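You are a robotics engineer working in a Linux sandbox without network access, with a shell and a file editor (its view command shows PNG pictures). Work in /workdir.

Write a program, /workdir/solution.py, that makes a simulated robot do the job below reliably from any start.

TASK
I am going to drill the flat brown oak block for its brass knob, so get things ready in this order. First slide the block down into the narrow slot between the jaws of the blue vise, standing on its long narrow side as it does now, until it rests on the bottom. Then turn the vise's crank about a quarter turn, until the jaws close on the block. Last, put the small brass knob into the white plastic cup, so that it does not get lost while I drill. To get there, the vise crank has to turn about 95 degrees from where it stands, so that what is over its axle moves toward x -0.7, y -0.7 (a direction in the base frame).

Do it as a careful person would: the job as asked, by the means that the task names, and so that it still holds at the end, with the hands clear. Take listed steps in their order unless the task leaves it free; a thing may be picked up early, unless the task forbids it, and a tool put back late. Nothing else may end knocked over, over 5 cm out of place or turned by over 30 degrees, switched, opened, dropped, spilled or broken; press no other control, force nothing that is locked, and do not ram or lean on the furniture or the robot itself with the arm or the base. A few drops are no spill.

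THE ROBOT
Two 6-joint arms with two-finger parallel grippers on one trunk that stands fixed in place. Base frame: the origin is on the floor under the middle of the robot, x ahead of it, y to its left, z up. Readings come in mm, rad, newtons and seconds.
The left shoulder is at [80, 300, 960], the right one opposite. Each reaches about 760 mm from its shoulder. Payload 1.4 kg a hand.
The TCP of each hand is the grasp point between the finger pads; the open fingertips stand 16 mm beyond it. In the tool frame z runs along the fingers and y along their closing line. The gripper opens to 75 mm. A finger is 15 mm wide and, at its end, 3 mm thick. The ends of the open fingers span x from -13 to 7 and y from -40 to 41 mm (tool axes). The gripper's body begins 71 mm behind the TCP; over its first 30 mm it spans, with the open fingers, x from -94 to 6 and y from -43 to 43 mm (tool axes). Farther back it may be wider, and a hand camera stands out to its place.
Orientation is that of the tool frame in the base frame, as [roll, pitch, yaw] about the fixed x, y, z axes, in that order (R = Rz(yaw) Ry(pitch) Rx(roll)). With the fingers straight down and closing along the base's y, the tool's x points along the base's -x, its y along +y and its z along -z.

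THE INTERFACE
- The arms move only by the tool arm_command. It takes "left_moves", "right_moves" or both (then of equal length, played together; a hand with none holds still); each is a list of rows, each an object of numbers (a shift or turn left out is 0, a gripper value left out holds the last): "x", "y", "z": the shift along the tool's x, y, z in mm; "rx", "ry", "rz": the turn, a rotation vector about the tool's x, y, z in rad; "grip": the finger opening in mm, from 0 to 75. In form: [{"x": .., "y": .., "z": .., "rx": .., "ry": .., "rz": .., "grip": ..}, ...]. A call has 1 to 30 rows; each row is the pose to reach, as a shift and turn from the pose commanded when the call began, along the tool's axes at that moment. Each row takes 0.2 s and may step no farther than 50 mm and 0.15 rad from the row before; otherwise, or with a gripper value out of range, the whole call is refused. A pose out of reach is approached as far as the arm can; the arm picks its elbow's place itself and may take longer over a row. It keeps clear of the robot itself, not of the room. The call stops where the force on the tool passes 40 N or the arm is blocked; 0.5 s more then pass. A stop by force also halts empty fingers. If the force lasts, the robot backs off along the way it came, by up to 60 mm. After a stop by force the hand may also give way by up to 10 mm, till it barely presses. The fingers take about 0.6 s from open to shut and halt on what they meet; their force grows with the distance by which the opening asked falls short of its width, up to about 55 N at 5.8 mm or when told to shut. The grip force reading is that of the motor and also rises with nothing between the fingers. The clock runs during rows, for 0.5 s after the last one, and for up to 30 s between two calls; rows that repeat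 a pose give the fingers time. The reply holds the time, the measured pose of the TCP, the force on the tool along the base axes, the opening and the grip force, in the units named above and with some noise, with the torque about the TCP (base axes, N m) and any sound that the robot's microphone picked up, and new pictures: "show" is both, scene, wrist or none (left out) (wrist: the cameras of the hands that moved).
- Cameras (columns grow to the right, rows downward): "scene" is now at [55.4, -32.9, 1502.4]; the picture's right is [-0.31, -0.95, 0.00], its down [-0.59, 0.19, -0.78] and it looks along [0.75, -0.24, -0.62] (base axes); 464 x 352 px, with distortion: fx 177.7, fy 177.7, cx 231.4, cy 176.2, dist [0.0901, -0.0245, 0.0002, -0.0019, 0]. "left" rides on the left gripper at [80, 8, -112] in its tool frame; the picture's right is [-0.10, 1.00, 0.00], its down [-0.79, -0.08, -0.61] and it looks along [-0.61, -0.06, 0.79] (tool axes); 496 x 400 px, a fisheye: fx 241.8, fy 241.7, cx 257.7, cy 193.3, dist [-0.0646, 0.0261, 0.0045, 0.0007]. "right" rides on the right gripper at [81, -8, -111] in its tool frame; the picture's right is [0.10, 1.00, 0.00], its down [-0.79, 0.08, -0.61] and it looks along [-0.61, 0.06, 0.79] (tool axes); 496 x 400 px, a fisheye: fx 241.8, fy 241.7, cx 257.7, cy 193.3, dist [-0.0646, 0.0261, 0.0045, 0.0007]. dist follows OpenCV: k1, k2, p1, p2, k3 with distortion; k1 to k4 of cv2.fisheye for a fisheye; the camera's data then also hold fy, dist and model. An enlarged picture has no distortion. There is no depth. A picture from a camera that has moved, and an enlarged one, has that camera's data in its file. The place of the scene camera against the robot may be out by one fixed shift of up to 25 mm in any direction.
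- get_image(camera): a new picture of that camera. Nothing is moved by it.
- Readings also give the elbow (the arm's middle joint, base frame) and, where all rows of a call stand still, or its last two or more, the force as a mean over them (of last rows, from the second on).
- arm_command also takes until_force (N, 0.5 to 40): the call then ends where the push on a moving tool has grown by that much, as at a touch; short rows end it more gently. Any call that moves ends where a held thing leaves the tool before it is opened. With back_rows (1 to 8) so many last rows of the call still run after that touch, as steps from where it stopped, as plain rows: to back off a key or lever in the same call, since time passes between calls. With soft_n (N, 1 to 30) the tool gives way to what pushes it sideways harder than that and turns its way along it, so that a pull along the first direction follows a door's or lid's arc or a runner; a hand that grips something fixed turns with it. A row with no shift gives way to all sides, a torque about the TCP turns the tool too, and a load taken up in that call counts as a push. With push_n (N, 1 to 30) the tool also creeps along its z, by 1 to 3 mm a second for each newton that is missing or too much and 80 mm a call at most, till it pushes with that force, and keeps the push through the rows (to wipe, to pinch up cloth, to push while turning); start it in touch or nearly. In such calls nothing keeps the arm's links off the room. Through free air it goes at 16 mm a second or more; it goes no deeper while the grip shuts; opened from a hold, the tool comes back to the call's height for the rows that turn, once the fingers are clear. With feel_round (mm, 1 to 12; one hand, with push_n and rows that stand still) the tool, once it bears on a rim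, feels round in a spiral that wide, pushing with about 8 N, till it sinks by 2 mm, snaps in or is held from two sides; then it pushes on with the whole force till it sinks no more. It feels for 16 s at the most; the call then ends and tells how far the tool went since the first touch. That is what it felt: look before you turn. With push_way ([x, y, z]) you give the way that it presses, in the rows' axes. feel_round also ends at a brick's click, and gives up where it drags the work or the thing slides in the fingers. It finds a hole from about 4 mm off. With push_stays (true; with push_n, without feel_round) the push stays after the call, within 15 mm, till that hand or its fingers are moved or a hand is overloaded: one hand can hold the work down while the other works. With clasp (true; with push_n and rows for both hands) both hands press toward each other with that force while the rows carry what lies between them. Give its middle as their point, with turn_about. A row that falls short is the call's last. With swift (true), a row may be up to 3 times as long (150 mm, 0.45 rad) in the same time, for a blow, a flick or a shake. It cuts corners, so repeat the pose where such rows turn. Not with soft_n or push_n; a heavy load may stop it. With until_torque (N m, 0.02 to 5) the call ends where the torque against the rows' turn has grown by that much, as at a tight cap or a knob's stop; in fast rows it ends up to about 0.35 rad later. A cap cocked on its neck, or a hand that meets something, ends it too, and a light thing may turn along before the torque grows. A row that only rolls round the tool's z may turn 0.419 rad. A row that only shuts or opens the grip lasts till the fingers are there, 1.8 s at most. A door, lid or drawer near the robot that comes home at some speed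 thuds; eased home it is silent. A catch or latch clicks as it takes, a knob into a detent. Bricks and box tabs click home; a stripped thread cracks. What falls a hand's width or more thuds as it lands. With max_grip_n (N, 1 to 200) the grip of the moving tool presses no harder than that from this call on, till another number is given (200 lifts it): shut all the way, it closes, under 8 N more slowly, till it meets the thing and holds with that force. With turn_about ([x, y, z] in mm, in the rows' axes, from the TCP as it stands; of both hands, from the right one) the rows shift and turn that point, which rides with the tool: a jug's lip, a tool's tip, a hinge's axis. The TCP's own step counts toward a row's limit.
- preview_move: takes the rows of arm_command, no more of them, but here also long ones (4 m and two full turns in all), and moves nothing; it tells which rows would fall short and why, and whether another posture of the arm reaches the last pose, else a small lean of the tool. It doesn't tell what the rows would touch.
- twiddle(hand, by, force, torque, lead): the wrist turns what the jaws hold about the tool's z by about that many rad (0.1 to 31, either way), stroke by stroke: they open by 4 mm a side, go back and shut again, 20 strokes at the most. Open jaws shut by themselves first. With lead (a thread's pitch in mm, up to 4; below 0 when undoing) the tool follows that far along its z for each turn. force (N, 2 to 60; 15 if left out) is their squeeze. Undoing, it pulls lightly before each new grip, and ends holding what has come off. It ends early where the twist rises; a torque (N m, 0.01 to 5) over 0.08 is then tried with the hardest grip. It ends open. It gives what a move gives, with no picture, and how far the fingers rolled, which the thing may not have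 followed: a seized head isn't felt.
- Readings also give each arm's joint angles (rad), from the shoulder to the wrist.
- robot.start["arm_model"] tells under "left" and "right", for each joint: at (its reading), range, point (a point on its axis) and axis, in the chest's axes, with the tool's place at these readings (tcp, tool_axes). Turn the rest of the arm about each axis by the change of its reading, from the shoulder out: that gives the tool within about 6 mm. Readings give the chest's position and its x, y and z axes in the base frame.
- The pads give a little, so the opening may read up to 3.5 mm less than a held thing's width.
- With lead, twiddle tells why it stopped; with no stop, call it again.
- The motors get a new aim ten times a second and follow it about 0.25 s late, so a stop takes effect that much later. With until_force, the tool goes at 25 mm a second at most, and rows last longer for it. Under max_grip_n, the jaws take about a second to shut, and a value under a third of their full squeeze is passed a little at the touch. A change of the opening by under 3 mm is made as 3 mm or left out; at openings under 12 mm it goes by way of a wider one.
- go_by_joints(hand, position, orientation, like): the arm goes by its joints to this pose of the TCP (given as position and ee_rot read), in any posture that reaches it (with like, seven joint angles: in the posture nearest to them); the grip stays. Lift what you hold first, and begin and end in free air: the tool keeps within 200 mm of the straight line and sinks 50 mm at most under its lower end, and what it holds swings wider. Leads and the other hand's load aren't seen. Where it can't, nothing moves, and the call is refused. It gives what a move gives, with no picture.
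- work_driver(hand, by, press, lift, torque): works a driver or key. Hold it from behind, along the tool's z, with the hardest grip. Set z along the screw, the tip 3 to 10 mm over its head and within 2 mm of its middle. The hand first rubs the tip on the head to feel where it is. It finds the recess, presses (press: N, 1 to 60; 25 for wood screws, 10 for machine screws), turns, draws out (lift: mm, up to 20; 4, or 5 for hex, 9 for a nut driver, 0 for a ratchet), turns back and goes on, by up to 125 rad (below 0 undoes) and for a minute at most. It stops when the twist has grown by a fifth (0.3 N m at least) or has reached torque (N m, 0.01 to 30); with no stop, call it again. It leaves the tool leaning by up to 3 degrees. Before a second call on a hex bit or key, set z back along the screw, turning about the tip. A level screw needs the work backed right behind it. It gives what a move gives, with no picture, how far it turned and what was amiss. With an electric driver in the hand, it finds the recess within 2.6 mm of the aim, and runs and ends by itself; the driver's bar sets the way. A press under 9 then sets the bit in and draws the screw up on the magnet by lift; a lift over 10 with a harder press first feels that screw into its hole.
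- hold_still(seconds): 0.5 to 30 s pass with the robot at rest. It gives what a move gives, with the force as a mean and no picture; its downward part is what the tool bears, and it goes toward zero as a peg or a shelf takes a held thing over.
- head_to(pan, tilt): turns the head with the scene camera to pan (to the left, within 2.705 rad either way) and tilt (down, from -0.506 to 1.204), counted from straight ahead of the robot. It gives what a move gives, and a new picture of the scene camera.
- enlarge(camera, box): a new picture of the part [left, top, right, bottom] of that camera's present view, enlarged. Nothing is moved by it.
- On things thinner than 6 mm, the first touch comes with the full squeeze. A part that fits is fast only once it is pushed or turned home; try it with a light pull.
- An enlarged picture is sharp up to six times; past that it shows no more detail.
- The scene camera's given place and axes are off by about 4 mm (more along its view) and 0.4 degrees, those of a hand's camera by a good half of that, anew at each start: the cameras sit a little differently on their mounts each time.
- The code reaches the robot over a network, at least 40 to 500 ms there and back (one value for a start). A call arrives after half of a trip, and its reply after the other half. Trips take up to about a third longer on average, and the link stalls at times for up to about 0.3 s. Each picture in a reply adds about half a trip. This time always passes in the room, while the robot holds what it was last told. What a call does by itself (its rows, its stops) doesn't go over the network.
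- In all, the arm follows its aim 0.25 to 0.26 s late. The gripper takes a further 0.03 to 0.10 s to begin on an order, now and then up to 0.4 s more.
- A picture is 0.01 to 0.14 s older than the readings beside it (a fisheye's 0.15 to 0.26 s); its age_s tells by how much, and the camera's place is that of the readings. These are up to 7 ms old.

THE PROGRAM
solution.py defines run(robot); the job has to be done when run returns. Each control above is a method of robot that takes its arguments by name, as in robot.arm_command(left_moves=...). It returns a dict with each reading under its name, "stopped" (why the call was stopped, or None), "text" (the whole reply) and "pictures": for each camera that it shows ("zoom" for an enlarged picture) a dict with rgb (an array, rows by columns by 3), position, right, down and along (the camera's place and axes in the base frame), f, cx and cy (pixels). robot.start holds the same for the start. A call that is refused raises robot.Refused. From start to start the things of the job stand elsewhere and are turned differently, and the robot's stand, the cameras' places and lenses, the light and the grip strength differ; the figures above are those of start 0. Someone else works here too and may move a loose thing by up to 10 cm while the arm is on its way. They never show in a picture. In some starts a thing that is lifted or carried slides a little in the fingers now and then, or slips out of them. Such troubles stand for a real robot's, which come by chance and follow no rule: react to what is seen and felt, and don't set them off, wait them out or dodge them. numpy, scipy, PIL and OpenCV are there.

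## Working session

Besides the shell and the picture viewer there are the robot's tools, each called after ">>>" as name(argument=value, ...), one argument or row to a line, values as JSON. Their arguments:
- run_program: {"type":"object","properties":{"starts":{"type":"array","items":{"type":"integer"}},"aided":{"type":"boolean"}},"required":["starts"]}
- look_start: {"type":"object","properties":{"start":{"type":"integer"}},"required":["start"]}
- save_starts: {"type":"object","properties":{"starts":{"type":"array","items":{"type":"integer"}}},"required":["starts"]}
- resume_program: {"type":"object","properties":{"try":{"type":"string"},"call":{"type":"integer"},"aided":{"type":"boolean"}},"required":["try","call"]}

Start 0 reads:
t: 0.0
left_position: [394.1, 301.0, 888.0]
left_ee_rot: [3.134, -0.014, 3.136]
left_contact_force: [-0.3, 0.2, -0.3]
left_torque: [-0.01, -0.04, 0.02]
left_gripper_width: 75.0
left_grip_force: 0.0
left_joint angles: [0.0, 0.464, 0.0, 1.621, 1.07, 1.578, -0.005]
left_elbow: [197.9, 300.0, 1195.9]
right_position: [397.4, -300.9, 885.2]
right_ee_rot: [3.136, 0.002, -3.14]
right_contact_force: [-1.0, 0.5, -0.9]
right_torque: [-0.01, -0.01, 0.01]
right_gripper_width: 75.0
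right_grip_force: 0.1
right_joint angles: [-0.003, 0.466, 0.0, 1.628, 1.045, 1.566, -0.005]
right_elbow: [198.9, -300.9, 1196.0]
chest position: [-0.0, 0.2, 959.9]
chest axes: [[1.0, 0.0, 0.0], [0.0, 1.0, 0.0], [0.0, 0.0, 1.0]]
head pan, tilt: [-0.314, 0.67]
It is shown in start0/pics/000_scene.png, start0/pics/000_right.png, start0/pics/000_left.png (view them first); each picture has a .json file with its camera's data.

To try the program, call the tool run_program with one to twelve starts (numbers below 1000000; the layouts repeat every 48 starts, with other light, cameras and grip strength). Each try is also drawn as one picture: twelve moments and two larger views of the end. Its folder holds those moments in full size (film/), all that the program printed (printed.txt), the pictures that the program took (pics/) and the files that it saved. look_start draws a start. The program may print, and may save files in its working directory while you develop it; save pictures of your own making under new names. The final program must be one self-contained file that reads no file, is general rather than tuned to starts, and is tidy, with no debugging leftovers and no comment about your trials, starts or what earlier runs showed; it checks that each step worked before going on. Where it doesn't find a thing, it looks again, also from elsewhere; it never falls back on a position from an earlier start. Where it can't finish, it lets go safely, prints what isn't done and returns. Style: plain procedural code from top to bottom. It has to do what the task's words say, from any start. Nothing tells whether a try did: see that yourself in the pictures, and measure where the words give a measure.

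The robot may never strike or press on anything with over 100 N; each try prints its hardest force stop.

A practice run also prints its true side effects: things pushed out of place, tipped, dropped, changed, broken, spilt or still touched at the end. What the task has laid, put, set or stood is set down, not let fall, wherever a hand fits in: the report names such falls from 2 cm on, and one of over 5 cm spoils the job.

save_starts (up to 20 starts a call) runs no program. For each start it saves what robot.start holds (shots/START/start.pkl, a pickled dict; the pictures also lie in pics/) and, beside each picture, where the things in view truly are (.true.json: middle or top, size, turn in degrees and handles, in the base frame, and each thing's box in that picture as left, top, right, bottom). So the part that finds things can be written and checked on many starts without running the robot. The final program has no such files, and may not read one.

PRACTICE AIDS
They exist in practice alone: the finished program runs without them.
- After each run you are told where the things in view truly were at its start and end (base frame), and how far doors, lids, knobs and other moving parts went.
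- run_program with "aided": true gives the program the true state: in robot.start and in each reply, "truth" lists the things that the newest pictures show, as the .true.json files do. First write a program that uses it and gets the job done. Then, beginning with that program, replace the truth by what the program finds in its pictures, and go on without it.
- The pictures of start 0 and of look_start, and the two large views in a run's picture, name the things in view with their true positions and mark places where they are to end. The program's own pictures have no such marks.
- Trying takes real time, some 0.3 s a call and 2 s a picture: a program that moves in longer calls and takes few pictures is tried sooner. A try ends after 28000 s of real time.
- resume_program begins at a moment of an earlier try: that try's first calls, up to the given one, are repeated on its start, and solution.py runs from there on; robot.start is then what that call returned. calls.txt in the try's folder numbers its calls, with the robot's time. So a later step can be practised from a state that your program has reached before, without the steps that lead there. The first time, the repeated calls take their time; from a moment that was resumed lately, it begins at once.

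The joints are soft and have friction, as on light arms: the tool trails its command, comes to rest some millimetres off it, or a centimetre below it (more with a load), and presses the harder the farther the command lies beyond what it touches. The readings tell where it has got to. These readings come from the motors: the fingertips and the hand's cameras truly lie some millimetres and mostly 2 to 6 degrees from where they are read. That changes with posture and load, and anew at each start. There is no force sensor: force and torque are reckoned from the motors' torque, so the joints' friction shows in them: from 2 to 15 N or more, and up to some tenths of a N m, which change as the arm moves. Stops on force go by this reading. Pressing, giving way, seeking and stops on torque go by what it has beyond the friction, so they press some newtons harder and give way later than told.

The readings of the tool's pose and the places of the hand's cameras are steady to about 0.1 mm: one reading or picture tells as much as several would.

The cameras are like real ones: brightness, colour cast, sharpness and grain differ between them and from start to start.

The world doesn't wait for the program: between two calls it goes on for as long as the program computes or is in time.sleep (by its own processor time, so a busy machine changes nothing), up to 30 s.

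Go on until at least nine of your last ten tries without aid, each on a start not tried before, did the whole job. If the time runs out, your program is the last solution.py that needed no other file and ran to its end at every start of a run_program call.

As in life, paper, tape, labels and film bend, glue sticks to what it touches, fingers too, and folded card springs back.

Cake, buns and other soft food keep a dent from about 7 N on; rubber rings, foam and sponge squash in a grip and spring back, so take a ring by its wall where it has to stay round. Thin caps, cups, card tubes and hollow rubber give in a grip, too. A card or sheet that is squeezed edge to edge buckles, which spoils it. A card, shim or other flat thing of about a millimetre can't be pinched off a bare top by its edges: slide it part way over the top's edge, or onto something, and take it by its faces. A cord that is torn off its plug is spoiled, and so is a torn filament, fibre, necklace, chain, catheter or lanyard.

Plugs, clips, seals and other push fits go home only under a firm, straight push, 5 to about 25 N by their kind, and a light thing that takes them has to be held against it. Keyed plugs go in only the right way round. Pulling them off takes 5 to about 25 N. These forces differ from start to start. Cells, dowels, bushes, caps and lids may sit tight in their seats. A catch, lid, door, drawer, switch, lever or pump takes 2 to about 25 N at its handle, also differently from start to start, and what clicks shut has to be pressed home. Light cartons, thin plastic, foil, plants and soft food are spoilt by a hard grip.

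```bash
cd /workdir; ls -laR . | head -50; for f in start0/pics/*.json; do echo $f; cat $f; echo; done; nproc; free -g; python3 -c "import cv2, numpy, scipy; print(cv2.__version__, numpy.__version__, scipy.__version__)"
```

```text
.:
total 16
drwxr-xr-x  4 agent agent 4096 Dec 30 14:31 .
drwxr-xr-x 22 root  root  4096 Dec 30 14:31 ..
drwxr-xr-x  2 agent agent 4096 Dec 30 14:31 pics
drwxr-xr-x  3 agent agent 4096 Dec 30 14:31 start0

./pics:
total 8
drwxr-xr-x 2 agent agent 4096 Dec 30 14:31 .
drwxr-xr-x 4 agent agent 4096 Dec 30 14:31 ..

./start0:
total 12
drwxr-xr-x 3 agent agent 4096 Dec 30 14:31 .
drwxr-xr-x 4 agent agent 4096 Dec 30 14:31 ..
drwxr-xr-x 2 agent agent 4096 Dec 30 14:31 pics

./start0/pics:
total 852
drwxr-xr-x 2 agent agent   4096 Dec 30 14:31 .
drwxr-xr-x 3 agent agent   4096 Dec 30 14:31 ..
-rw-r--r-- 1 agent agent    270 Jan  1  1970 000_left.json
-rw-r--r-- 1 agent agent 309036 Jan  1  1970 000_left.png
-rw-r--r-- 1 agent agent    272 Jan  1  1970 000_right.json
-rw-r--r-- 1 agent agent 291554 Jan  1  1970 000_right.png
-rw-r--r-- 1 agent agent    275 Jan  1  1970 000_scene.json
-rw-r--r-- 1 agent agent 244355 Jan  1  1970 000_scene.png
start0/pics/000_left.json
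{"position": [315.8, 308.0, 1000.7], "right": [0.104, 0.9945, 0.007], "down": [0.7951, -0.0874, 0.6001], "along": [0.5974, -0.0567, -0.7999], "f": 241.8, "cx": 257.7, "cy": 193.3, "fy": 241.7, "dist": [-0.0646, 0.0261, 0.0045, 0.0007], "model": "fisheye", "age_s": 0.24}
start0/pics/000_right.json
{"position": [316.9, -310.1, 996.3], "right": [-0.0987, 0.9951, 0.0076], "down": [0.7859, 0.0732, 0.6141], "along": [0.6105, 0.0665, -0.7893], "f": 241.8, "cx": 257.7, "cy": 193.3, "fy": 241.7, "dist": [-0.0646, 0.0261, 0.0045, 0.0007], "model": "fisheye", "age_s": 0.184}
start0/pics/000_scene.json
{"position": [55.4, -32.9, 1502.4], "right": [-0.3085, -0.9512, 0.0], "down": [-0.5908, 0.1916, -0.7837], "along": [0.7455, -0.2417, -0.6211], "f": 177.7, "cx": 231.4, "cy": 176.2, "fy": 177.7, "dist": [0.0901, -0.0245, 0.0002, -0.0019, 0], "model": "radial", "age_s": 0.044}
2
               total        used        free      shared  buff/cache   available
Mem:               3           0           3           0           0           3
Swap:              0           0           0
4.12.0 2.3.5 1.16.1
```

View /workdir/start0/pics/000_scene.png

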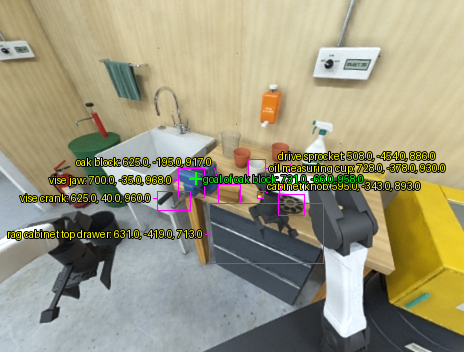

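View /workdir/start0/pics/000_right.png

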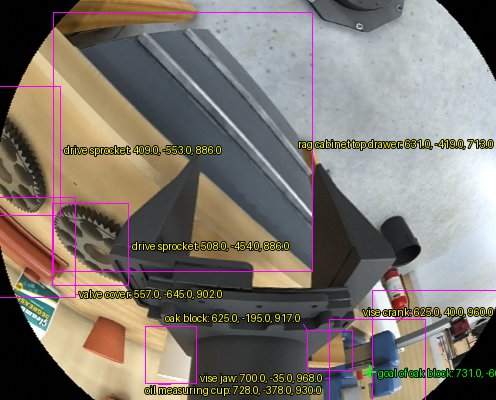

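View /workdir/start0/pics/000_left.png

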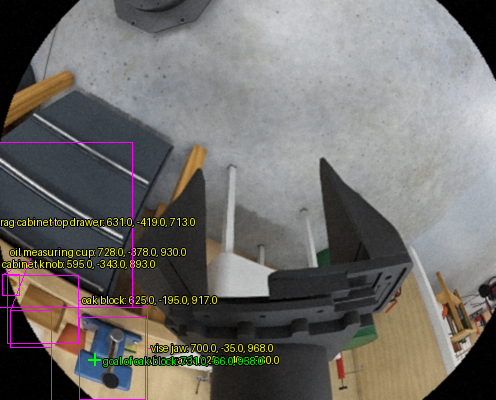

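>>> save_starts(
  starts=[0,1,2,3,4,5,6,7,8,9,10,11,12,13,14,15,16,17,18,19],
)

```text
shots/0: start.pkl, pics/000_scene.true.json, pics/000_right.true.json, pics/000_left.true.json
shots/1: start.pkl, pics/000_scene.true.json, pics/000_right.true.json, pics/000_left.true.json
shots/2: start.pkl, pics/000_scene.true.json, pics/000_right.true.json, pics/000_left.true.json
shots/3: start.pkl, pics/000_scene.true.json, pics/000_right.true.json, pics/000_left.true.json
shots/4: start.pkl, pics/000_scene.true.json, pics/000_right.true.json, pics/000_left.true.json
shots/5: start.pkl, pics/000_scene.true.json, pics/000_right.true.json, pics/000_left.true.json
shots/6: start.pkl, pics/000_scene.true.json, pics/000_right.true.json, pics/000_left.true.json
shots/7: start.pkl, pics/000_scene.true.json, pics/000_right.true.json, pics/000_left.true.json
shots/8: start.pkl, pics/000_scene.true.json, pics/000_right.true.json, pics/000_left.true.json
shots/9: start.pkl, pics/000_scene.true.json, pics/000_right.true.json, pics/000_left.true.json
shots/10: start.pkl, pics/000_scene.true.json, pics/000_right.true.json, pics/000_left.true.json
shots/11: start.pkl, pics/000_scene.true.json, pics/000_right.true.json, pics/000_left.true.json
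shots/12: start.pkl, pics/000_scene.true.json, pics/000_right.true.json, pics/000_left.true.json
shots/13: start.pkl, pics/000_scene.true.json, pics/000_right.true.json, pics/000_left.true.json
shots/14: start.pkl, pics/000_scene.true.json, pics/000_right.true.json, pics/000_left.true.json
shots/15: start.pkl, pics/000_scene.true.json, pics/000_right.true.json, pics/000_left.true.json
shots/16: start.pkl, pics/000_scene.true.json, pics/000_right.true.json, pics/000_left.true.json
shots/17: start.pkl, pics/000_scene.true.json, pics/000_right.true.json, pics/000_left.true.json
shots/18: start.pkl, pics/000_scene.true.json, pics/000_right.true.json, pics/000_left.true.json
shots/19: start.pkl, pics/000_scene.true.json, pics/000_right.true.json, pics/000_left.true.json
```

>>> look_start(
  start=1,
)

```text
t: 0.0
left_position: [398.4, 297.6, 886.4]
left_ee_rot: [-3.135, 0.007, 3.133]
left_contact_force: [0.2, 0.4, 0.2]
left_torque: [0.01, -0.01, 0.0]
left_gripper_width: 74.9
left_grip_force: 0.1
left_joint angles: [0.005, 0.464, 0.0, 1.625, 1.045, 1.564, -0.005]
left_elbow: [197.9, 298.9, 1196.1]
right_position: [306.9, -300.7, 884.4]
right_ee_rot: [3.138, 0.007, 3.141]
right_contact_force: [0.9, -0.5, 0.4]
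right_torque: [-0.02, -0.02, 0.05]
right_gripper_width: 74.9
right_grip_force: 0.1
right_joint angles: [-0.003, 0.138, 0.0, 2.065, 0.932, 1.567, -0.003]
right_elbow: [115.9, -300.0, 1222.2]
chest position: [0.1, -0.1, 960.0]
chest axes: [[1.0, 0.0, 0.0], [0.0, 1.0, 0.0], [0.0, 0.0, 1.0]]
head pan, tilt: [-0.061, 0.67]
pictures: runs/002_start1/pics/000_scene.png, runs/002_start1/pics/000_right.png, runs/002_start1/pics/000_left.png
```

```bash
cd /workdir; ls -R shots/0; cat shots/0/pics/000_scene.true.json; echo; python3 -c "
import pickle, numpy as np
d=pickle.load(open('shots/0/start.pkl','rb'))
for k,v in d.items():
    if k=='pictures':
        for c,p in v.items(): print(c,{a:(b.shape if a=='rgb' else b) for a,b in p.items()})
    else: print(k, repr(v))
"
```

```text
shots/0:
pics
start.pkl

shots/0/pics:
000_left.json
000_left.png
000_left.true.json
000_right.json
000_right.png
000_right.true.json
000_scene.json
000_scene.png
000_scene.true.json
{"time_s": 0.0, "things": [{"name": "oak block", "centre": [625.0, -195.0, 917.0], "size": [100.0, 30.0, 75.0], "yaw": -123.0, "tilt": 0, "foot_top_z": [880.0, 955.0], "box": [218, 184, 240, 203]}, {"name": "vise jaws", "top": [731.0, -66.0, 958.0], "size": [100.0, 42.0], "yaw": -135.0}, {"name": "vise crank", "centre": [625.0, 40.0, 960.0], "handles": [[590.0, 74.0, 1005.0]], "moves": "turns", "axis": [0.71, -0.71, 0.0], "pivot": [679.0, -14.0, 930.0], "now": 0.0, "shut_open": [0.0, 360.0], "box": [157, 191, 190, 210]}, {"name": "cabinet knob", "centre": [595.0, -343.0, 893.0], "size": [32.0, 32.0, 27.0], "yaw": 73.0, "tilt": 0, "foot_top_z": [880.0, 907.0], "box": [257, 191, 263, 198]}, {"name": "oil measuring cup", "centre": [728.0, -378.0, 930.0], "size": [84.0, 82.0, 100.0], "yaw": 27.0, "tilt": 0, "foot_top_z": [880.0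, 980.0], "box": [248, 159, 265, 183]}, {"name": "drive sprocket", "centre": [508.0, -454.0, 886.0], "size": [120.0, 120.0, 12.0], "yaw": 45.0, "tilt": 0, "foot_top_z": [880.0, 892.0], "box": [278, 194, 304, 215]}, {"name": "drive sprocket", "centre": [409.0, -553.0, 886.0], "size": [120.0, 120.0, 12.0], "yaw": 45.0, "tilt": 0, "foot_top_z": [880.0, 892.0]}, {"name": "rag cabinet top drawer", "centre": [631.0, -419.0, 713.0], "handles": [[516.0, -304.0, 804.0]], "moves": "slides", "axis": [-0.71, 0.71, 0.0], "now": -0.0, "shut_open": [0.0, 392.0], "box": [209, 203, 323, 263]}, {"name": "valve cover", "centre": [557.0, -645.0, 902.0], "size": [170.0, 100.0, 45.0], "yaw": 45.0, "tilt": 0, "foot_top_z": [880.0, 925.0]}, {"name": "vise jaw", "centre": [700.0, -35.0, 968.0], "moves": "slides", "axis": [0.71, -0.71, 0.0], "now": 0.0, "shut_open": [0.0, 42.0], "box": [178, 168, 204, 197]}]}
stopped None
text 't: 0.0\nleft_position: [394.1, 301.0, 888.0]\nleft_ee_rot: [3.134, -0.014, 3.136]\nleft_contact_force: [-0.3, 0.2, -0.3]\nleft_torque: [-0.01, -0.04, 0.02]\nleft_gripper_width: 75.0\nleft_grip_force: 0.0\nleft_joint angles: [0.0, 0.464, 0.0, 1.621, 1.07, 1.578, -0.005]\nleft_elbow: [197.9, 300.0, 1195.9]\nright_position: [397.4, -300.9, 885.2]\nright_ee_rot: [3.136, 0.002, -3.14]\nright_contact_force: [-1.0, 0.5, -0.9]\nright_torque: [-0.01, -0.01, 0.01]\nright_gripper_width: 75.0\nright_grip_force: 0.1\nright_joint angles: [-0.003, 0.466, 0.0, 1.628, 1.045, 1.566, -0.005]\nright_elbow: [198.9, -300.9, 1196.0]\nchest position: [-0.0, 0.2, 959.9]\nchest axes: [[1.0, 0.0, 0.0], [0.0, 1.0, 0.0], [0.0, 0.0, 1.0]]\nhead pan, tilt: [-0.314, 0.67]'
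t 0.0
left_position [394.1, 301.0, 888.0]
left_ee_rot [3.134, -0.014, 3.136]
left_contact_force [-0.3, 0.2, -0.3]
left_torque [-0.01, -0.04, 0.02]
left_gripper_width 75.0
left_grip_force 0.0
left_joint angles [0.0, 0.464, 0.0, 1.621, 1.07, 1.578, -0.005]
left_elbow [197.9, 300.0, 1195.9]
right_position [397.4, -300.9, 885.2]
right_ee_rot [3.136, 0.002, -3.14]
right_contact_force [-1.0, 0.5, -0.9]
right_torque [-0.01, -0.01, 0.01]
right_gripper_width 75.0
right_grip_force 0.1
right_joint angles [-0.003, 0.466, 0.0, 1.628, 1.045, 1.566, -0.005]
right_elbow [198.9, -300.9, 1196.0]
chest position [-0.0, 0.2, 959.9]
chest axes [[1.0, 0.0, 0.0], [0.0, 1.0, 0.0], [0.0, 0.0, 1.0]]
head pan, tilt [-0.314, 0.67]
scene {'position': array([  55.4,  -32.9, 1502.4]), 'right': array([-0.3085, -0.9512,  0.    ]), 'down': array([-0.5908,  0.1916, -0.7837]), 'along': array([ 0.7455, -0.2417, -0.6211]), 'f': 177.7, 'cx': 231.4, 'cy': 176.2, 'fy': 177.7, 'dist': array([ 0.0901, -0.0245,  0.0002, -0.0019,  0.    ]), 'model': 'radial', 'age_s': 0.044, 'rgb': (352, 464, 3)}
right {'position': array([ 316.9, -310.1,  996.3]), 'right': array([-0.0987,  0.9951,  0.0076]), 'down': array([0.7859, 0.0732, 0.6141]), 'along': array([ 0.6105,  0.0665, -0.7893]), 'f': 241.8, 'cx': 257.7, 'cy': 193.3, 'fy': 241.7, 'dist': array([-0.0646,  0.0261,  0.0045,  0.0007]), 'model': 'fisheye', 'age_s': 0.184, 'rgb': (400, 496, 3)}
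left {'position': array([ 315.8,  308. , 1000.7]), 'right': array([0.104 , 0.9945, 0.007 ]), 'down': array([ 0.7951, -0.0874,  0.6001]), 'along': array([ 0.5974, -0.0567, -0.7999]), 'f': 241.8, 'cx': 257.7, 'cy': 193.3, 'fy': 241.7, 'dist': array([-0.0646,  0.0261,  0.0045,  0.0007]), 'model': 'fisheye', 'age_s': 0.24, 'rgb': (400, 496, 3)}
arm_model {'left': {'at': [0.00087, 0.46478, 0.0, 1.62124, 1.06919, 1.57725, -0.00524], 'range': [[-2.58309, 3.01942], [-1.53589, 2.05949], [0.0, 0.0], [0.03491, 3.05433], [-1.53589, 1.53589], [0.03491, 3.10669], [-2.05949, 2.05949]], 'point': [[60.0, 300.0, -40.9], [80.0, 300.0, 0.0], [80.0, 300.0, 0.0], [198.3, 299.9, 236.0], [441.1, 299.7, 167.5], [479.6, 299.6, 93.0], [439.6, 299.9, 58.2]], 'axis': [[0.0, 0.0, -1.0], [0.0009, 1.0, 0.0], [0.0, 0.0, 0.0], [0.0009, 1.0, 0.0], [0.0009, 1.0, 0.0], [0.9999, -0.0009, -0.0136], [0.0135, -0.0065, 0.9999]], 'slides': [False, False, False, False, False, False, False], 'tcp': [393.9, 301.0, -72.2], 'tool_axes': [[-0.9999, 0.006, 0.0136], [0.0061, 1.0, 0.0064], [-0.0135, 0.0065, -0.9999]]}, 'right': {'at': [-0.00419, 0.46565, 0.0, 1.62769, 1.04615, 1.56556, -0.00559], 'range': [[-2.58309, 3.01942], [-1.53589, 2.05949], [0.0, 0.0], [0.03491, 3.05433], [-1.53589, 1.53589], [0.03491, 3.10669], [-2.05949, 2.05949]], 'point': [[60.0, -300.0, -40.9], [80.0, -300.1, 0.0], [80.0, -300.1, 0.0], [198.5, -300.5, 235.9], [440.8, -301.5, 165.6], [480.4, -301.7, 91.7], [441.0, -301.4, 56.3]], 'axis': [[0.0, 0.0, 1.0], [0.0041, 1.0, 0.0], [0.0, 0.0, 0.0], [0.0041, 1.0, 0.0], [0.0041, 1.0, 0.0], [-1.0, 0.0041, -0.0022], [0.0022, 0.0053, -1.0]], 'slides': [False, False, False, False, False, False, False], 'tcp': [397.3, -300.8, -74.8], 'tool_axes': [[-1.0, -0.0015, -0.0022], [-0.0015, 1.0, 0.0052], [0.0022, 0.0053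, -1.0]]}}
```

>>> save_starts(
  starts=[20,21,22,23,24,25,26,27,28,29,30,31,32,33,34,35],
)

```text
shots/20: start.pkl, pics/000_scene.true.json, pics/000_right.true.json, pics/000_left.true.json
shots/21: start.pkl, pics/000_scene.true.json, pics/000_right.true.json, pics/000_left.true.json
shots/22: start.pkl, pics/000_scene.true.json, pics/000_right.true.json, pics/000_left.true.json
shots/23: start.pkl, pics/000_scene.true.json, pics/000_right.true.json, pics/000_left.true.json
shots/24: start.pkl, pics/000_scene.true.json, pics/000_right.true.json, pics/000_left.true.json
shots/25: start.pkl, pics/000_scene.true.json, pics/000_right.true.json, pics/000_left.true.json
shots/26: start.pkl, pics/000_scene.true.json, pics/000_right.true.json, pics/000_left.true.json
shots/27: start.pkl, pics/000_scene.true.json, pics/000_right.true.json, pics/000_left.true.json
shots/28: start.pkl, pics/000_scene.true.json, pics/000_right.true.json, pics/000_left.true.json
shots/29: start.pkl, pics/000_scene.true.json, pics/000_right.true.json, pics/000_left.true.json
shots/30: start.pkl, pics/000_scene.true.json, pics/000_right.true.json, pics/000_left.true.json
shots/31: start.pkl, pics/000_scene.true.json, pics/000_right.true.json, pics/000_left.true.json
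shots/32: start.pkl, pics/000_scene.true.json, pics/000_right.true.json, pics/000_left.true.json
shots/33: start.pkl, pics/000_scene.true.json, pics/000_right.true.json, pics/000_left.true.json
shots/34: start.pkl, pics/000_scene.true.json, pics/000_right.true.json, pics/000_left.true.json
shots/35: start.pkl, pics/000_scene.true.json, pics/000_right.true.json, pics/000_left.true.json
```

View /workdir/runs/002_start1/pics/000_scene.png

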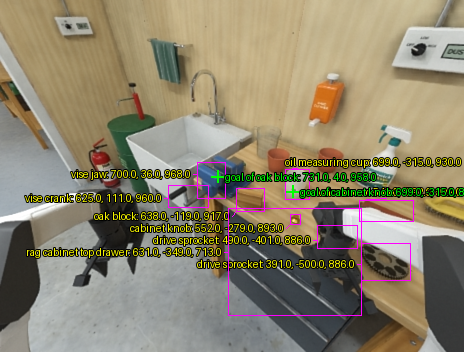

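```bash
cd /workdir; cat > tab.py <<'E'
import json,pickle,numpy as np,sys
for s in range(36):
    d=pickle.load(open(f'shots/{s}/start.pkl','rb'))
    T={}
    for c in ['scene','left','right']:
        for t in json.load(open(f'shots/{s}/pics/000_{c}.true.json'))['things']:
            T.setdefault(t['name'],t)
    g=lambda n,k:T.get(n,{}).get(k)
    i=lambda v:None if v is None else [int(x) for x in v]
    p=d['pictures']['scene']
    print(s,'blk',i(g('oak block','centre')),i(g('oak block','size')),g('oak block','yaw'),'| jaws',i(g('vise jaws','top')),i(g('vise jaws','size')),g('vise jaws','yaw'),'| piv',i(g('vise crank','pivot')),'h',i(g('vise crank','handles')[0]),'| knob',i(g('cabinet knob','centre')),'cup',i(g('oil measuring cup','centre')),'f',p['f'],p['rgb'].shape[:2],d['head pan, tilt'], 'R',i(d['right_position']),'L',i(d['left_position']))
    if s<36: print('    ',[ (n) for n in T if n not in ('oak block','vise jaws','vise crank','cabinet knob','oil measuring cup','vise jaw')], i(g('cabinet knob','size')),i(g('oil measuring cup','size')), g('vise jaw','shut_open'), d['pictures']['right']['f'],d['pictures']['right']['rgb'].shape)
E
python3 tab.py
```

```text
0 blk [625, -195, 917] [100, 30, 75] -123.0 | jaws [731, -66, 958] [100, 42] -135.0 | piv [679, -14, 930] h [590, 74, 1005] | knob [595, -343, 893] cup [728, -378, 930] f 177.7 (352, 464) [-0.314, 0.67] R [397, -300, 885] L [394, 301, 888]
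     ['drive sprocket', 'rag cabinet top drawer', 'valve cover'] [32, 32, 27] [84, 82, 100] [0.0, 42.0] 241.8 (400, 496, 3)
1 blk [638, -119, 917] [100, 30, 75] -111.0 | jaws [731, 4, 958] [100, 42] -135.0 | piv [679, 57, 930] h [590, 145, 1005] | knob [552, -279, 893] cup [699, -315, 930] f 208.8 (352, 464) [-0.061, 0.67] R [306, -300, 884] L [398, 297, 886]
     ['drive sprocket', 'rag cabinet top drawer', 'valve cover'] [32, 32, 27] [84, 82, 100] [0.0, 42.0] 241.8 (400, 496, 3)
2 blk [562, -251, 917] [100, 30, 75] 38.0 | jaws [731, -66, 958] [100, 42] -135.0 | piv [679, -14, 930] h [590, 74, 1005] | knob [477, -343, 893] cup [716, -291, 930] f 203.9 (352, 464) [-0.291, 0.881] R [397, -300, 885] L [396, 299, 885]
     ['drive sprocket', 'rag cabinet top drawer', 'valve cover'] [32, 32, 27] [84, 82, 100] [0.0, 42.0] 241.8 (400, 496, 3)
3 blk [623, -139, 917] [100, 30, 75] 31.0 | jaws [696, -31, 958] [100, 42] -135.0 | piv [643, 21, 930] h [555, 110, 1005] | knob [487, -276, 893] cup [570, -327, 930] f 208.4 (352, 464) [0.019, 0.864] R [306, -298, 884] L [399, 301, 884]
     ['drive sprocket', 'rag cabinet top drawer', 'valve cover'] [32, 32, 27] [84, 82, 100] [0.0, 42.0] 241.8 (400, 496, 3)
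4 blk [590, 99, 917] [100, 30, 75] 167.0 | jaws [564, 270, 958] [100, 42] -90.0 | piv [490, 270, 930] h [365, 270, 1005] | knob [678, -190, 893] cup [662, -76, 930] f 181.3 (352, 464) [0.283, 0.951] R [398, -300, 884] L [378, 406, 886]
     ['drive sprocket'] [32, 32, 27] [84, 82, 100] [0.0, 42.0] 241.8 (400, 496, 3)
5 blk [580, -168, 917] [100, 30, 75] 46.0 | jaws [696, -31, 958] [100, 42] -135.0 | piv [643, 21, 930] h [555, 110, 1005] | knob [549, -362, 893] cup [703, -273, 930] f 190.3 (352, 464) [-0.175, 0.653] R [305, -299, 884] L [393, 302, 891]
     ['drive sprocket', 'rag cabinet top drawer', 'valve cover'] [32, 32, 27] [84, 82, 100] [0.0, 42.0] 241.8 (400, 496, 3)
6 blk [554, -197, 917] [100, 30, 75] 72.0 | jaws [731, 4, 958] [100, 42] -135.0 | piv [679, 57, 930] h [590, 145, 1005] | knob [448, -291, 893] cup [629, -366, 930] f 223.9 (352, 464) [-0.148, 0.822] R [303, -298, 884] L [398, 297, 885]
     ['drive sprocket', 'rag cabinet top drawer', 'valve cover'] [32, 32, 27] [84, 82, 100] [0.0, 42.0] 241.8 (400, 496, 3)
7 blk [634, -129, 917] [100, 30, 75] -34.0 | jaws [731, 4, 958] [100, 42] -135.0 | piv [679, 57, 930] h [590, 145, 1005] | knob [542, -206, 893] cup [618, -311, 930] f 181.7 (352, 464) [0.063, 0.815] R [306, -302, 884] L [399, 303, 885]
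     ['drive sprocket', 'valve cover', 'rag cabinet top drawer'] [32, 32, 27] [84, 82, 100] [0.0, 42.0] 241.8 (400, 496, 3)
8 blk [642, -95, 917] [100, 30, 75] -138.0 | jaws [731, 4, 958] [100, 42] -135.0 | piv [679, 57, 930] h [590, 145, 1005] | knob [590, -204, 893] cup [609, -313, 930] f 167.1 (352, 464) [-0.133, 0.761] R [302, -301, 884] L [398, 299, 884]
     ['drive sprocket', 'rag cabinet top drawer', 'valve cover'] [32, 32, 27] [84, 82, 100] [0.0, 42.0] 241.8 (400, 496, 3)
9 blk [630, -124, 917] [100, 30, 75] 5.0 | jaws [731, 4, 958] [100, 42] -135.0 | piv [679, 57, 930] h [590, 145, 1005] | knob [566, -303, 893] cup [739, -220, 930] f 203.1 (352, 464) [-0.099, 0.831] R [305, -302, 884] L [397, 297, 884]
     ['drive sprocket', 'rag cabinet top drawer', 'valve cover'] [32, 32, 27] [84, 82, 100] [0.0, 42.0] 241.8 (400, 496, 3)
10 blk [604, -157, 917] [100, 30, 75] -156.0 | jaws [767, 40, 958] [100, 42] -135.0 | piv [714, 92, 930] h [626, 180, 1005] | knob [508, -267, 893] cup [663, -372, 930] f 186.9 (352, 464) [-0.264, 0.836] R [306, -302, 884] L [397, 301, 885]
     ['drive sprocket', 'valve cover', 'rag cabinet top drawer'] [32, 32, 27] [84, 82, 100] [0.0, 42.0] 241.8 (400, 496, 3)
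11 blk [645, -181, 917] [100, 30, 75] -91.0 | jaws [731, -66, 958] [100, 42] -135.0 | piv [679, -14, 930] h [590, 74, 1005] | knob [432, -385, 893] cup [560, -372, 930] f 169.2 (352, 464) [-0.339, 0.651] R [397, -297, 884] L [393, 298, 888]
     ['drive sprocket', 'rag cabinet top drawer', 'valve cover'] [32, 32, 27] [84, 82, 100] [0.0, 42.0] 241.8 (400, 496, 3)
12 blk [647, -105, 917] [100, 30, 75] 5.0 | jaws [731, 4, 958] [100, 42] -135.0 | piv [679, 57, 930] h [590, 145, 1005] | knob [524, -299, 893] cup [610, -385, 930] f 204.2 (352, 464) [-0.298, 0.714] R [306, -301, 884] L [397, 296, 885]
     ['drive sprocket', 'rag cabinet top drawer', 'valve cover'] [32, 32, 27] [84, 82, 100] [0.0, 42.0] 241.8 (400, 496, 3)
13 blk [513, -233, 917] [100, 30, 75] -131.0 | jaws [696, -31, 958] [100, 42] -135.0 | piv [643, 21, 930] h [555, 110, 1005] | knob None cup [664, -267, 930] f 224.3 (352, 464) [-0.215, 0.614] R [306, -302, 884] L [397, 301, 884]
     ['drive sprocket', 'rag cabinet top drawer', 'valve cover'] None [84, 82, 100] [0.0, 42.0] 241.8 (400, 496, 3)
14 blk [561, -203, 917] [100, 30, 75] 149.0 | jaws [731, 4, 958] [100, 42] -135.0 | piv [679, 57, 930] h [590, 145, 1005] | knob [455, -296, 893] cup [553, -395, 930] f 230.2 (352, 464) [-0.178, 0.721] R [303, -302, 884] L [398, 301, 885]
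     ['drive sprocket', 'rag cabinet top drawer', 'valve cover'] [32, 32, 27] [84, 82, 100] [0.0, 42.0] 241.8 (400, 496, 3)
15 blk [622, -136, 917] [100, 30, 75] 90.0 | jaws [731, 4, 958] [100, 42] -135.0 | piv [679, 57, 930] h [590, 145, 1005] | knob [524, -244, 893] cup [716, -308, 930] f 190.3 (352, 464) [0.098, 0.834] R [306, -302, 884] L [397, 302, 885]
     ['drive sprocket', 'rag cabinet top drawer', 'valve cover'] [32, 32, 27] [84, 82, 100] [0.0, 42.0] 241.8 (400, 496, 3)
16 blk [528, -229, 917] [100, 30, 75] 174.0 | jaws [731, 4, 958] [100, 42] -135.0 | piv [679, 57, 930] h [590, 145, 1005] | knob [472, -281, 893] cup [513, -402, 930] f 166.3 (352, 464) [-0.07, 0.892] R [306, -299, 884] L [396, 298, 886]
     ['drive sprocket', 'rag cabinet top drawer', 'valve cover'] [32, 32, 27] [84, 82, 100] [0.0, 42.0] 241.8 (400, 496, 3)
17 blk [593, -226, 917] [100, 30, 75] 75.0 | jaws [731, -66, 958] [100, 42] -135.0 | piv [679, -14, 930] h [590, 74, 1005] | knob [458, -414, 893] cup [709, -390, 930] f 179.4 (352, 464) [-0.319, 0.597] R [397, -300, 885] L [396, 303, 886]
     ['drive sprocket', 'rag cabinet top drawer'] [32, 32, 27] [84, 82, 100] [0.0, 42.0] 241.8 (400, 496, 3)
18 blk [624, -127, 917] [100, 30, 75] -146.0 | jaws [731, 4, 958] [100, 42] -135.0 | piv [679, 57, 930] h [590, 145, 1005] | knob [530, -226, 893] cup [779, -204, 930] f 177.9 (352, 464) [-0.003, 0.756] R [305, -298, 884] L [398, 300, 885]
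     ['drive sprocket', 'rag cabinet top drawer', 'valve cover'] [32, 32, 27] [84, 82, 100] [0.0, 42.0] 241.8 (400, 496, 3)
19 blk [561, -175, 917] [100, 30, 75] 45.0 | jaws [767, 40, 958] [100, 42] -135.0 | piv [714, 92, 930] h [626, 180, 1005] | knob [488, -281, 893] cup [658, -365, 930] f 229.7 (352, 464) [-0.133, 0.667] R [306, -300, 884] L [393, 302, 889]
     ['drive sprocket', 'valve cover', 'rag cabinet top drawer'] [32, 32, 27] [84, 82, 100] [0.0, 42.0] 241.8 (400, 496, 3)
20 blk [479, -273, 917] [100, 30, 75] 10.0 | jaws [696, -31, 958] [100, 42] -135.0 | piv [643, 21, 930] h [555, 110, 1005] | knob [544, -349, 893] cup [500, -482, 930] f 167.1 (352, 464) [-0.216, 0.595] R [307, -300, 884] L [399, 300, 885]
     ['drive sprocket', 'rag cabinet top drawer', 'valve cover'] [32, 32, 27] [84, 82, 100] [0.0, 42.0] 241.8 (400, 496, 3)
21 blk [627, -134, 917] [100, 30, 75] -132.0 | jaws [767, 40, 958] [100, 42] -135.0 | piv [714, 92, 930] h [626, 180, 1005] | knob [485, -262, 893] cup [711, -221, 930] f 173.8 (352, 464) [0.124, 0.935] R [308, -300, 884] L [398, 300, 885]
     ['drive sprocket', 'valve cover', 'rag cabinet top drawer'] [32, 32, 27] [84, 82, 100] [0.0, 42.0] 241.8 (400, 496, 3)
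22 blk [596, -139, 917] [100, 30, 75] 45.0 | jaws [696, -31, 958] [100, 42] -135.0 | piv [643, 21, 930] h [555, 110, 1005] | knob [521, -316, 893] cup [616, -244, 930] f 224.2 (352, 464) [-0.173, 0.859] R [306, -298, 884] L [399, 301, 884]
     ['drive sprocket', 'rag cabinet top drawer', 'valve cover'] [32, 32, 27] [84, 82, 100] [0.0, 42.0] 241.8 (400, 496, 3)
23 blk [592, -144, 917] [100, 30, 75] 45.0 | jaws [731, 4, 958] [100, 42] -135.0 | piv [679, 57, 930] h [590, 145, 1005] | knob [549, -215, 893] cup [650, -241, 930] f 178.2 (352, 464) [0.133, 0.955] R [303, -302, 884] L [397, 301, 885]
     ['drive sprocket', 'rag cabinet top drawer', 'valve cover'] [32, 32, 27] [84, 82, 100] [0.0, 42.0] 241.8 (400, 496, 3)
24 blk [570, -21, 917] [100, 30, 75] 90.0 | jaws [564, 270, 958] [100, 42] -90.0 | piv [490, 270, 930] h [365, 270, 1005] | knob [583, -131, 893] cup [751, -198, 930] f 176.0 (352, 464) [0.0, 0.74] R [398, -299, 884] L [378, 409, 885]
     ['drive sprocket', 'sponge'] [32, 32, 27] [84, 82, 100] [0.0, 42.0] 241.8 (400, 496, 3)
25 blk [596, -224, 917] [100, 30, 75] -173.0 | jaws [731, -66, 958] [100, 42] -135.0 | piv [679, -14, 930] h [590, 74, 1005] | knob [441, -375, 893] cup [648, -393, 930] f 167.9 (352, 464) [-0.152, 0.888] R [399, -300, 885] L [399, 300, 885]
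     ['drive sprocket', 'rag cabinet top drawer', 'valve cover'] [32, 32, 27] [84, 82, 100] [0.0, 42.0] 241.8 (400, 496, 3)
26 blk [574, -56, 917] [100, 30, 75] -81.0 | jaws [564, 270, 958] [100, 42] -90.0 | piv [490, 270, 930] h [365, 270, 1005] | knob [571, -201, 893] cup [726, -144, 930] f 169.8 (352, 464) [0.002, 0.958] R [398, -300, 884] L [378, 408, 885]
     ['drive sprocket', 'sponge'] [32, 32, 27] [84, 82, 100] [0.0, 42.0] 241.8 (400, 496, 3)
27 blk [554, -206, 917] [100, 30, 75] 73.0 | jaws [696, -31, 958] [100, 42] -135.0 | piv [643, 21, 930] h [555, 110, 1005] | knob [463, -332, 893] cup [571, -363, 930] f 197.7 (352, 464) [-0.353, 0.895] R [304, -301, 884] L [393, 299, 891]
     ['drive sprocket', 'rag cabinet top drawer', 'valve cover'] [32, 32, 27] [84, 82, 100] [0.0, 42.0] 241.8 (400, 496, 3)
28 blk [642, -106, 917] [100, 30, 75] 68.0 | jaws [731, 4, 958] [100, 42] -135.0 | piv [679, 57, 930] h [590, 145, 1005] | knob [512, -348, 893] cup [732, -244, 930] f 175.3 (352, 464) [-0.183, 0.768] R [306, -301, 884] L [397, 299, 885]
     ['drive sprocket', 'rag cabinet top drawer', 'valve cover'] [32, 32, 27] [84, 82, 100] [0.0, 42.0] 241.8 (400, 496, 3)
29 blk [605, -143, 917] [100, 30, 75] -115.0 | jaws [731, 4, 958] [100, 42] -135.0 | piv [679, 57, 930] h [590, 145, 1005] | knob [561, -301, 893] cup [704, -302, 930] f 228.4 (352, 464) [-0.241, 0.731] R [305, -302, 884] L [397, 300, 884]
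     ['drive sprocket', 'rag cabinet top drawer', 'valve cover'] [32, 32, 27] [84, 82, 100] [0.0, 42.0] 241.8 (400, 496, 3)
30 blk [656, -175, 917] [100, 30, 75] -71.0 | jaws [731, -66, 958] [100, 42] -135.0 | piv [679, -14, 930] h [590, 74, 1005] | knob [629, -276, 893] cup [593, -371, 930] f 187.7 (352, 464) [-0.112, 0.731] R [398, -301, 885] L [397, 297, 885]
     ['drive sprocket', 'rag cabinet top drawer', 'valve cover'] [32, 32, 27] [84, 82, 100] [0.0, 42.0] 241.8 (400, 496, 3)
31 blk [593, -151, 917] [100, 30, 75] 57.0 | jaws [731, 4, 958] [100, 42] -135.0 | piv [679, 57, 930] h [590, 145, 1005] | knob [557, -298, 893] cup [630, -394, 930] f 173.9 (352, 464) [-0.208, 0.827] R [306, -299, 884] L [397, 302, 885]
     ['drive sprocket', 'rag cabinet top drawer', 'valve cover'] [32, 32, 27] [84, 82, 100] [0.0, 42.0] 241.8 (400, 496, 3)
32 blk [647, -111, 917] [100, 30, 75] 81.0 | jaws [731, 4, 958] [100, 42] -135.0 | piv [679, 57, 930] h [590, 145, 1005] | knob [558, -206, 893] cup [697, -293, 930] f 177.0 (352, 464) [-0.276, 0.778] R [307, -300, 884] L [398, 302, 885]
     ['drive sprocket', 'rag cabinet top drawer', 'valve cover'] [32, 32, 27] [84, 82, 100] [0.0, 42.0] 241.8 (400, 496, 3)
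33 blk [497, -264, 917] [100, 30, 75] -104.0 | jaws [731, 4, 958] [100, 42] -135.0 | piv [679, 57, 930] h [590, 145, 1005] | knob None cup [667, -238, 930] f 197.7 (352, 464) [-0.15, 0.894] R [304, -298, 884] L [399, 303, 885]
     ['drive sprocket', 'rag cabinet top drawer', 'valve cover'] None [84, 82, 100] [0.0, 42.0] 241.8 (400, 496, 3)
34 blk [600, -135, 917] [100, 30, 75] 45.0 | jaws [696, -31, 958] [100, 42] -135.0 | piv [643, 21, 930] h [555, 110, 1005] | knob [637, -295, 893] cup [671, -185, 930] f 167.2 (352, 464) [-0.162, 0.955] R [304, -300, 884] L [397, 299, 884]
     ['drive sprocket', 'rag cabinet top drawer', 'valve cover'] [32, 32, 27] [84, 82, 100] [0.0, 42.0] 241.8 (400, 496, 3)
35 blk [585, -153, 917] [100, 30, 75] 28.0 | jaws [731, 4, 958] [100, 42] -135.0 | piv [679, 57, 930] h [590, 145, 1005] | knob [501, -325, 893] cup [732, -264, 930] f 218.7 (352, 464) [-0.141, 0.661] R [306, -300, 884] L [397, 302, 885]
     ['drive sprocket', 'rag cabinet top drawer', 'valve cover'] [32, 32, 27] [84, 82, 100] [0.0, 42.0] 241.8 (400, 496, 3)
```

```bash
cd /workdir; ls; python3 -c "
import cv2, numpy as np
ims=[cv2.imread(f'shots/{s}/pics/000_scene.png') for s in [0,4,13,24]]
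ims=[cv2.resize(i,None,fx=2,fy=2,interpolation=cv2.INTER_CUBIC) for i in ims]
cv2.imwrite('pics/m1.png',np.vstack([np.hstack(ims[:2]),np.hstack(ims[2:])]))
"
```

```text
pics
runs
shots
start0
tab.py
```

View /workdir/pics/m1.png

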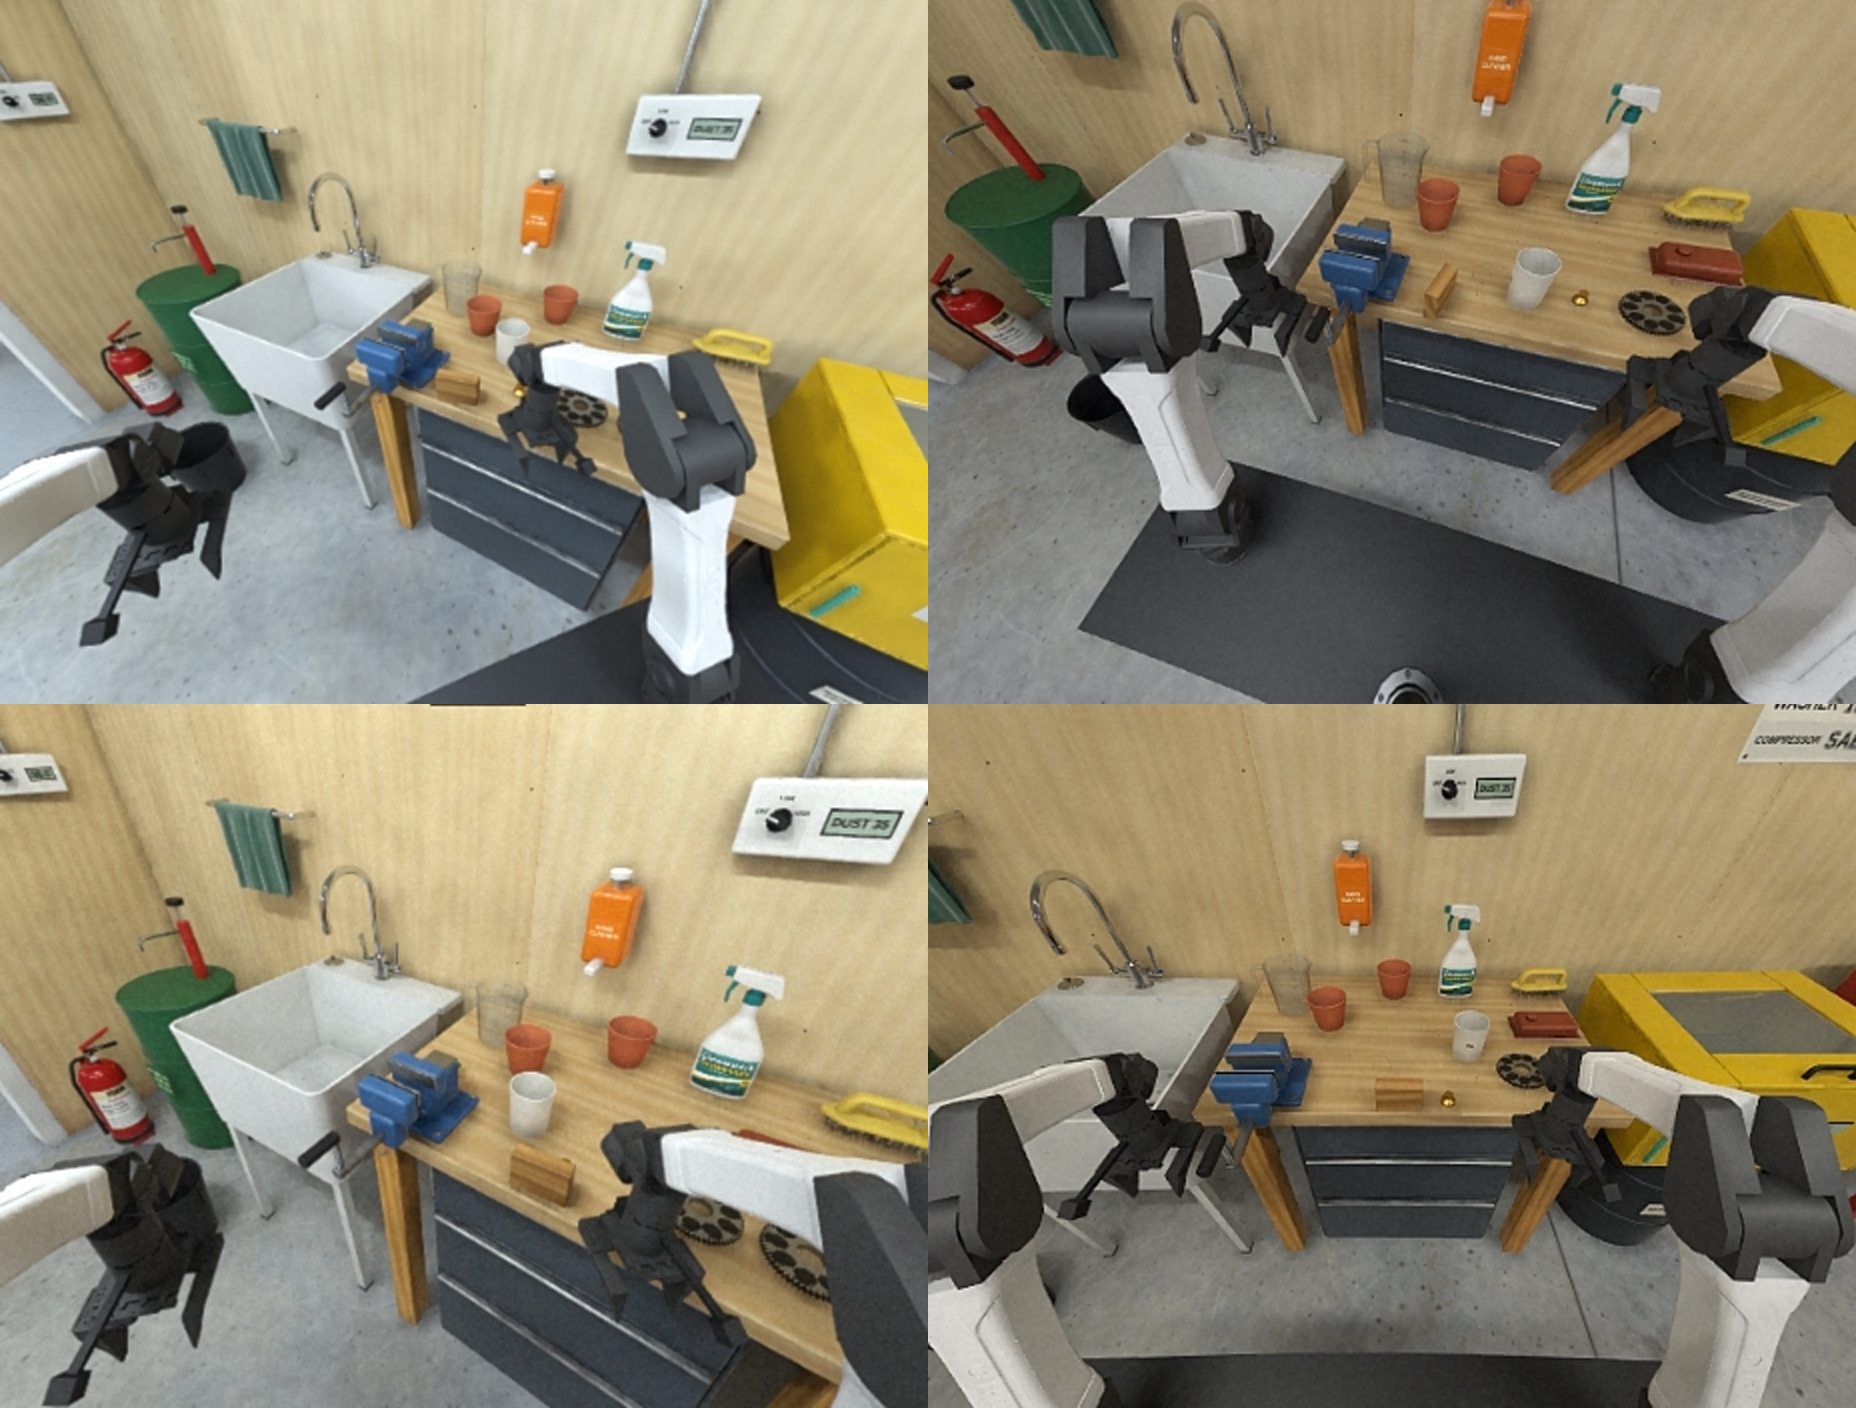

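```bash
cd /workdir; cat > kin.py <<'E'
import numpy as np
from scipy.spatial.transform import Rotation as Rot
def fk(m,q):
    R=np.eye(3); t=np.zeros(3)
    for a,p,at,x in zip(m['axis'],m['point'],m['at'],q):
        a=np.array(a,float)
        if not a.any(): continue
        r=Rot.from_rotvec(a/np.linalg.norm(a)*(x-at)).as_matrix(); p=np.array(p)
        t=t+R@(p-r@p); R=R@r
    return R@np.array(m['tcp'])+t+[0,0,960], R@np.array(m['tool_axes']).T
if __name__=='__main__':
    import pickle
    for s in [0,1,4,24]:
        d=pickle.load(open(f'shots/{s}/start.pkl','rb'))
        for h in ['left','right']:
            m=d['arm_model'][h]; P=np.array(m['point']); A=np.array(m['axis']); T=np.array(m['tool_axes']).T
            W=P[5]+A[5]*((P[6]-P[5])@A[5])
            e=P[3]-P[1]; f=P[4]-P[3]; g=W-P[4]
            el=lambda v:np.arctan2(v[2],np.hypot(v[0],v[1])*np.sign(v[0]))
            q=m['at']
            print(s,h,np.linalg.norm(e).round(1),np.linalg.norm(f).round(1),np.linalg.norm(g).round(1),(T.T@(np.array(m['tcp'])-W)).round(1), 'e',(el(e)+q[1]).round(4),'f',(el(f)+q[1]+q[3]).round(4),'g',(np.arctan2(g[2],g[0])+q[1]+q[3]+q[4]).round(4),'g.ax5',(g@A[5]).round(2), np.round(q,3), (np.array(m['tcp'])+[0,0,960]-d[h+'_position']).round(1))
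E
python3 kin.py
```

```text
0 left 264.0 252.3 74.0 [ 43.9   0.  166.4] e 1.5709 f 1.811 g 1.5706 g.ax5 -0.01 [ 1.000e-03  4.650e-01  0.000e+00  1.621e+00  1.069e+00  1.577e+00
 -5.000e-03] [-0.2  0.  -0.2]
0 right 264.0 252.3 74.0 [ 4.400e+01 -1.000e-01  1.663e+02] e 1.5709 f 1.811 g 1.5703 g.ax5 0.04 [-0.004  0.466  0.     1.628  1.046  1.566 -0.006] [-0.1  0.1  0. ]
1 left 264.0 252.3 74.0 [ 4.400e+01 -1.000e-01  1.663e+02] e 1.5709 f 1.8108 g 1.5704 g.ax5 -0.03 [ 0.005  0.463  0.     1.625  1.045  1.564 -0.005] [ 0.  -0.1  0. ]
1 right 264.0 252.2 74.0 [ 44.    0.  166.3] e 1.5708 f 1.8108 g 1.5713 g.ax5 -0.04 [-0.004  0.138  0.     2.065  0.932  1.567 -0.004] [0.1 0.2 0.2]
4 left 264.0 252.2 73.9 [4.400e+01 1.000e-01 1.664e+02] e 1.5708 f 1.8107 g 1.5713 g.ax5 0.04 [-0.288  0.452  0.     1.644  1.044  1.566 -0.295] [ 0.1  0.  -0.1]
4 right 264.0 252.2 74.0 [ 4.400e+01 -1.000e-01  1.664e+02] e 1.5707 f 1.8111 g 1.5697 g.ax5 0.07 [-0.005  0.468  0.     1.628  1.042  1.564 -0.006] [ 0.2 -0.1 -0.1]
24 left 263.9 252.3 74.1 [ 44.   -0.  166.2] e 1.571 f 1.8112 g 1.571 g.ax5 0.01 [-0.288  0.454  0.     1.643  1.04   1.578 -0.294] [ 0.   0.  -0.1]
24 right 263.9 252.3 74.0 [ 44.    0.  166.3] e 1.5708 f 1.8111 g 1.5709 g.ax5 -0.01 [-0.002  0.467  0.     1.628  1.042  1.564 -0.004] [ 0.  -0.1  0. ]
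```

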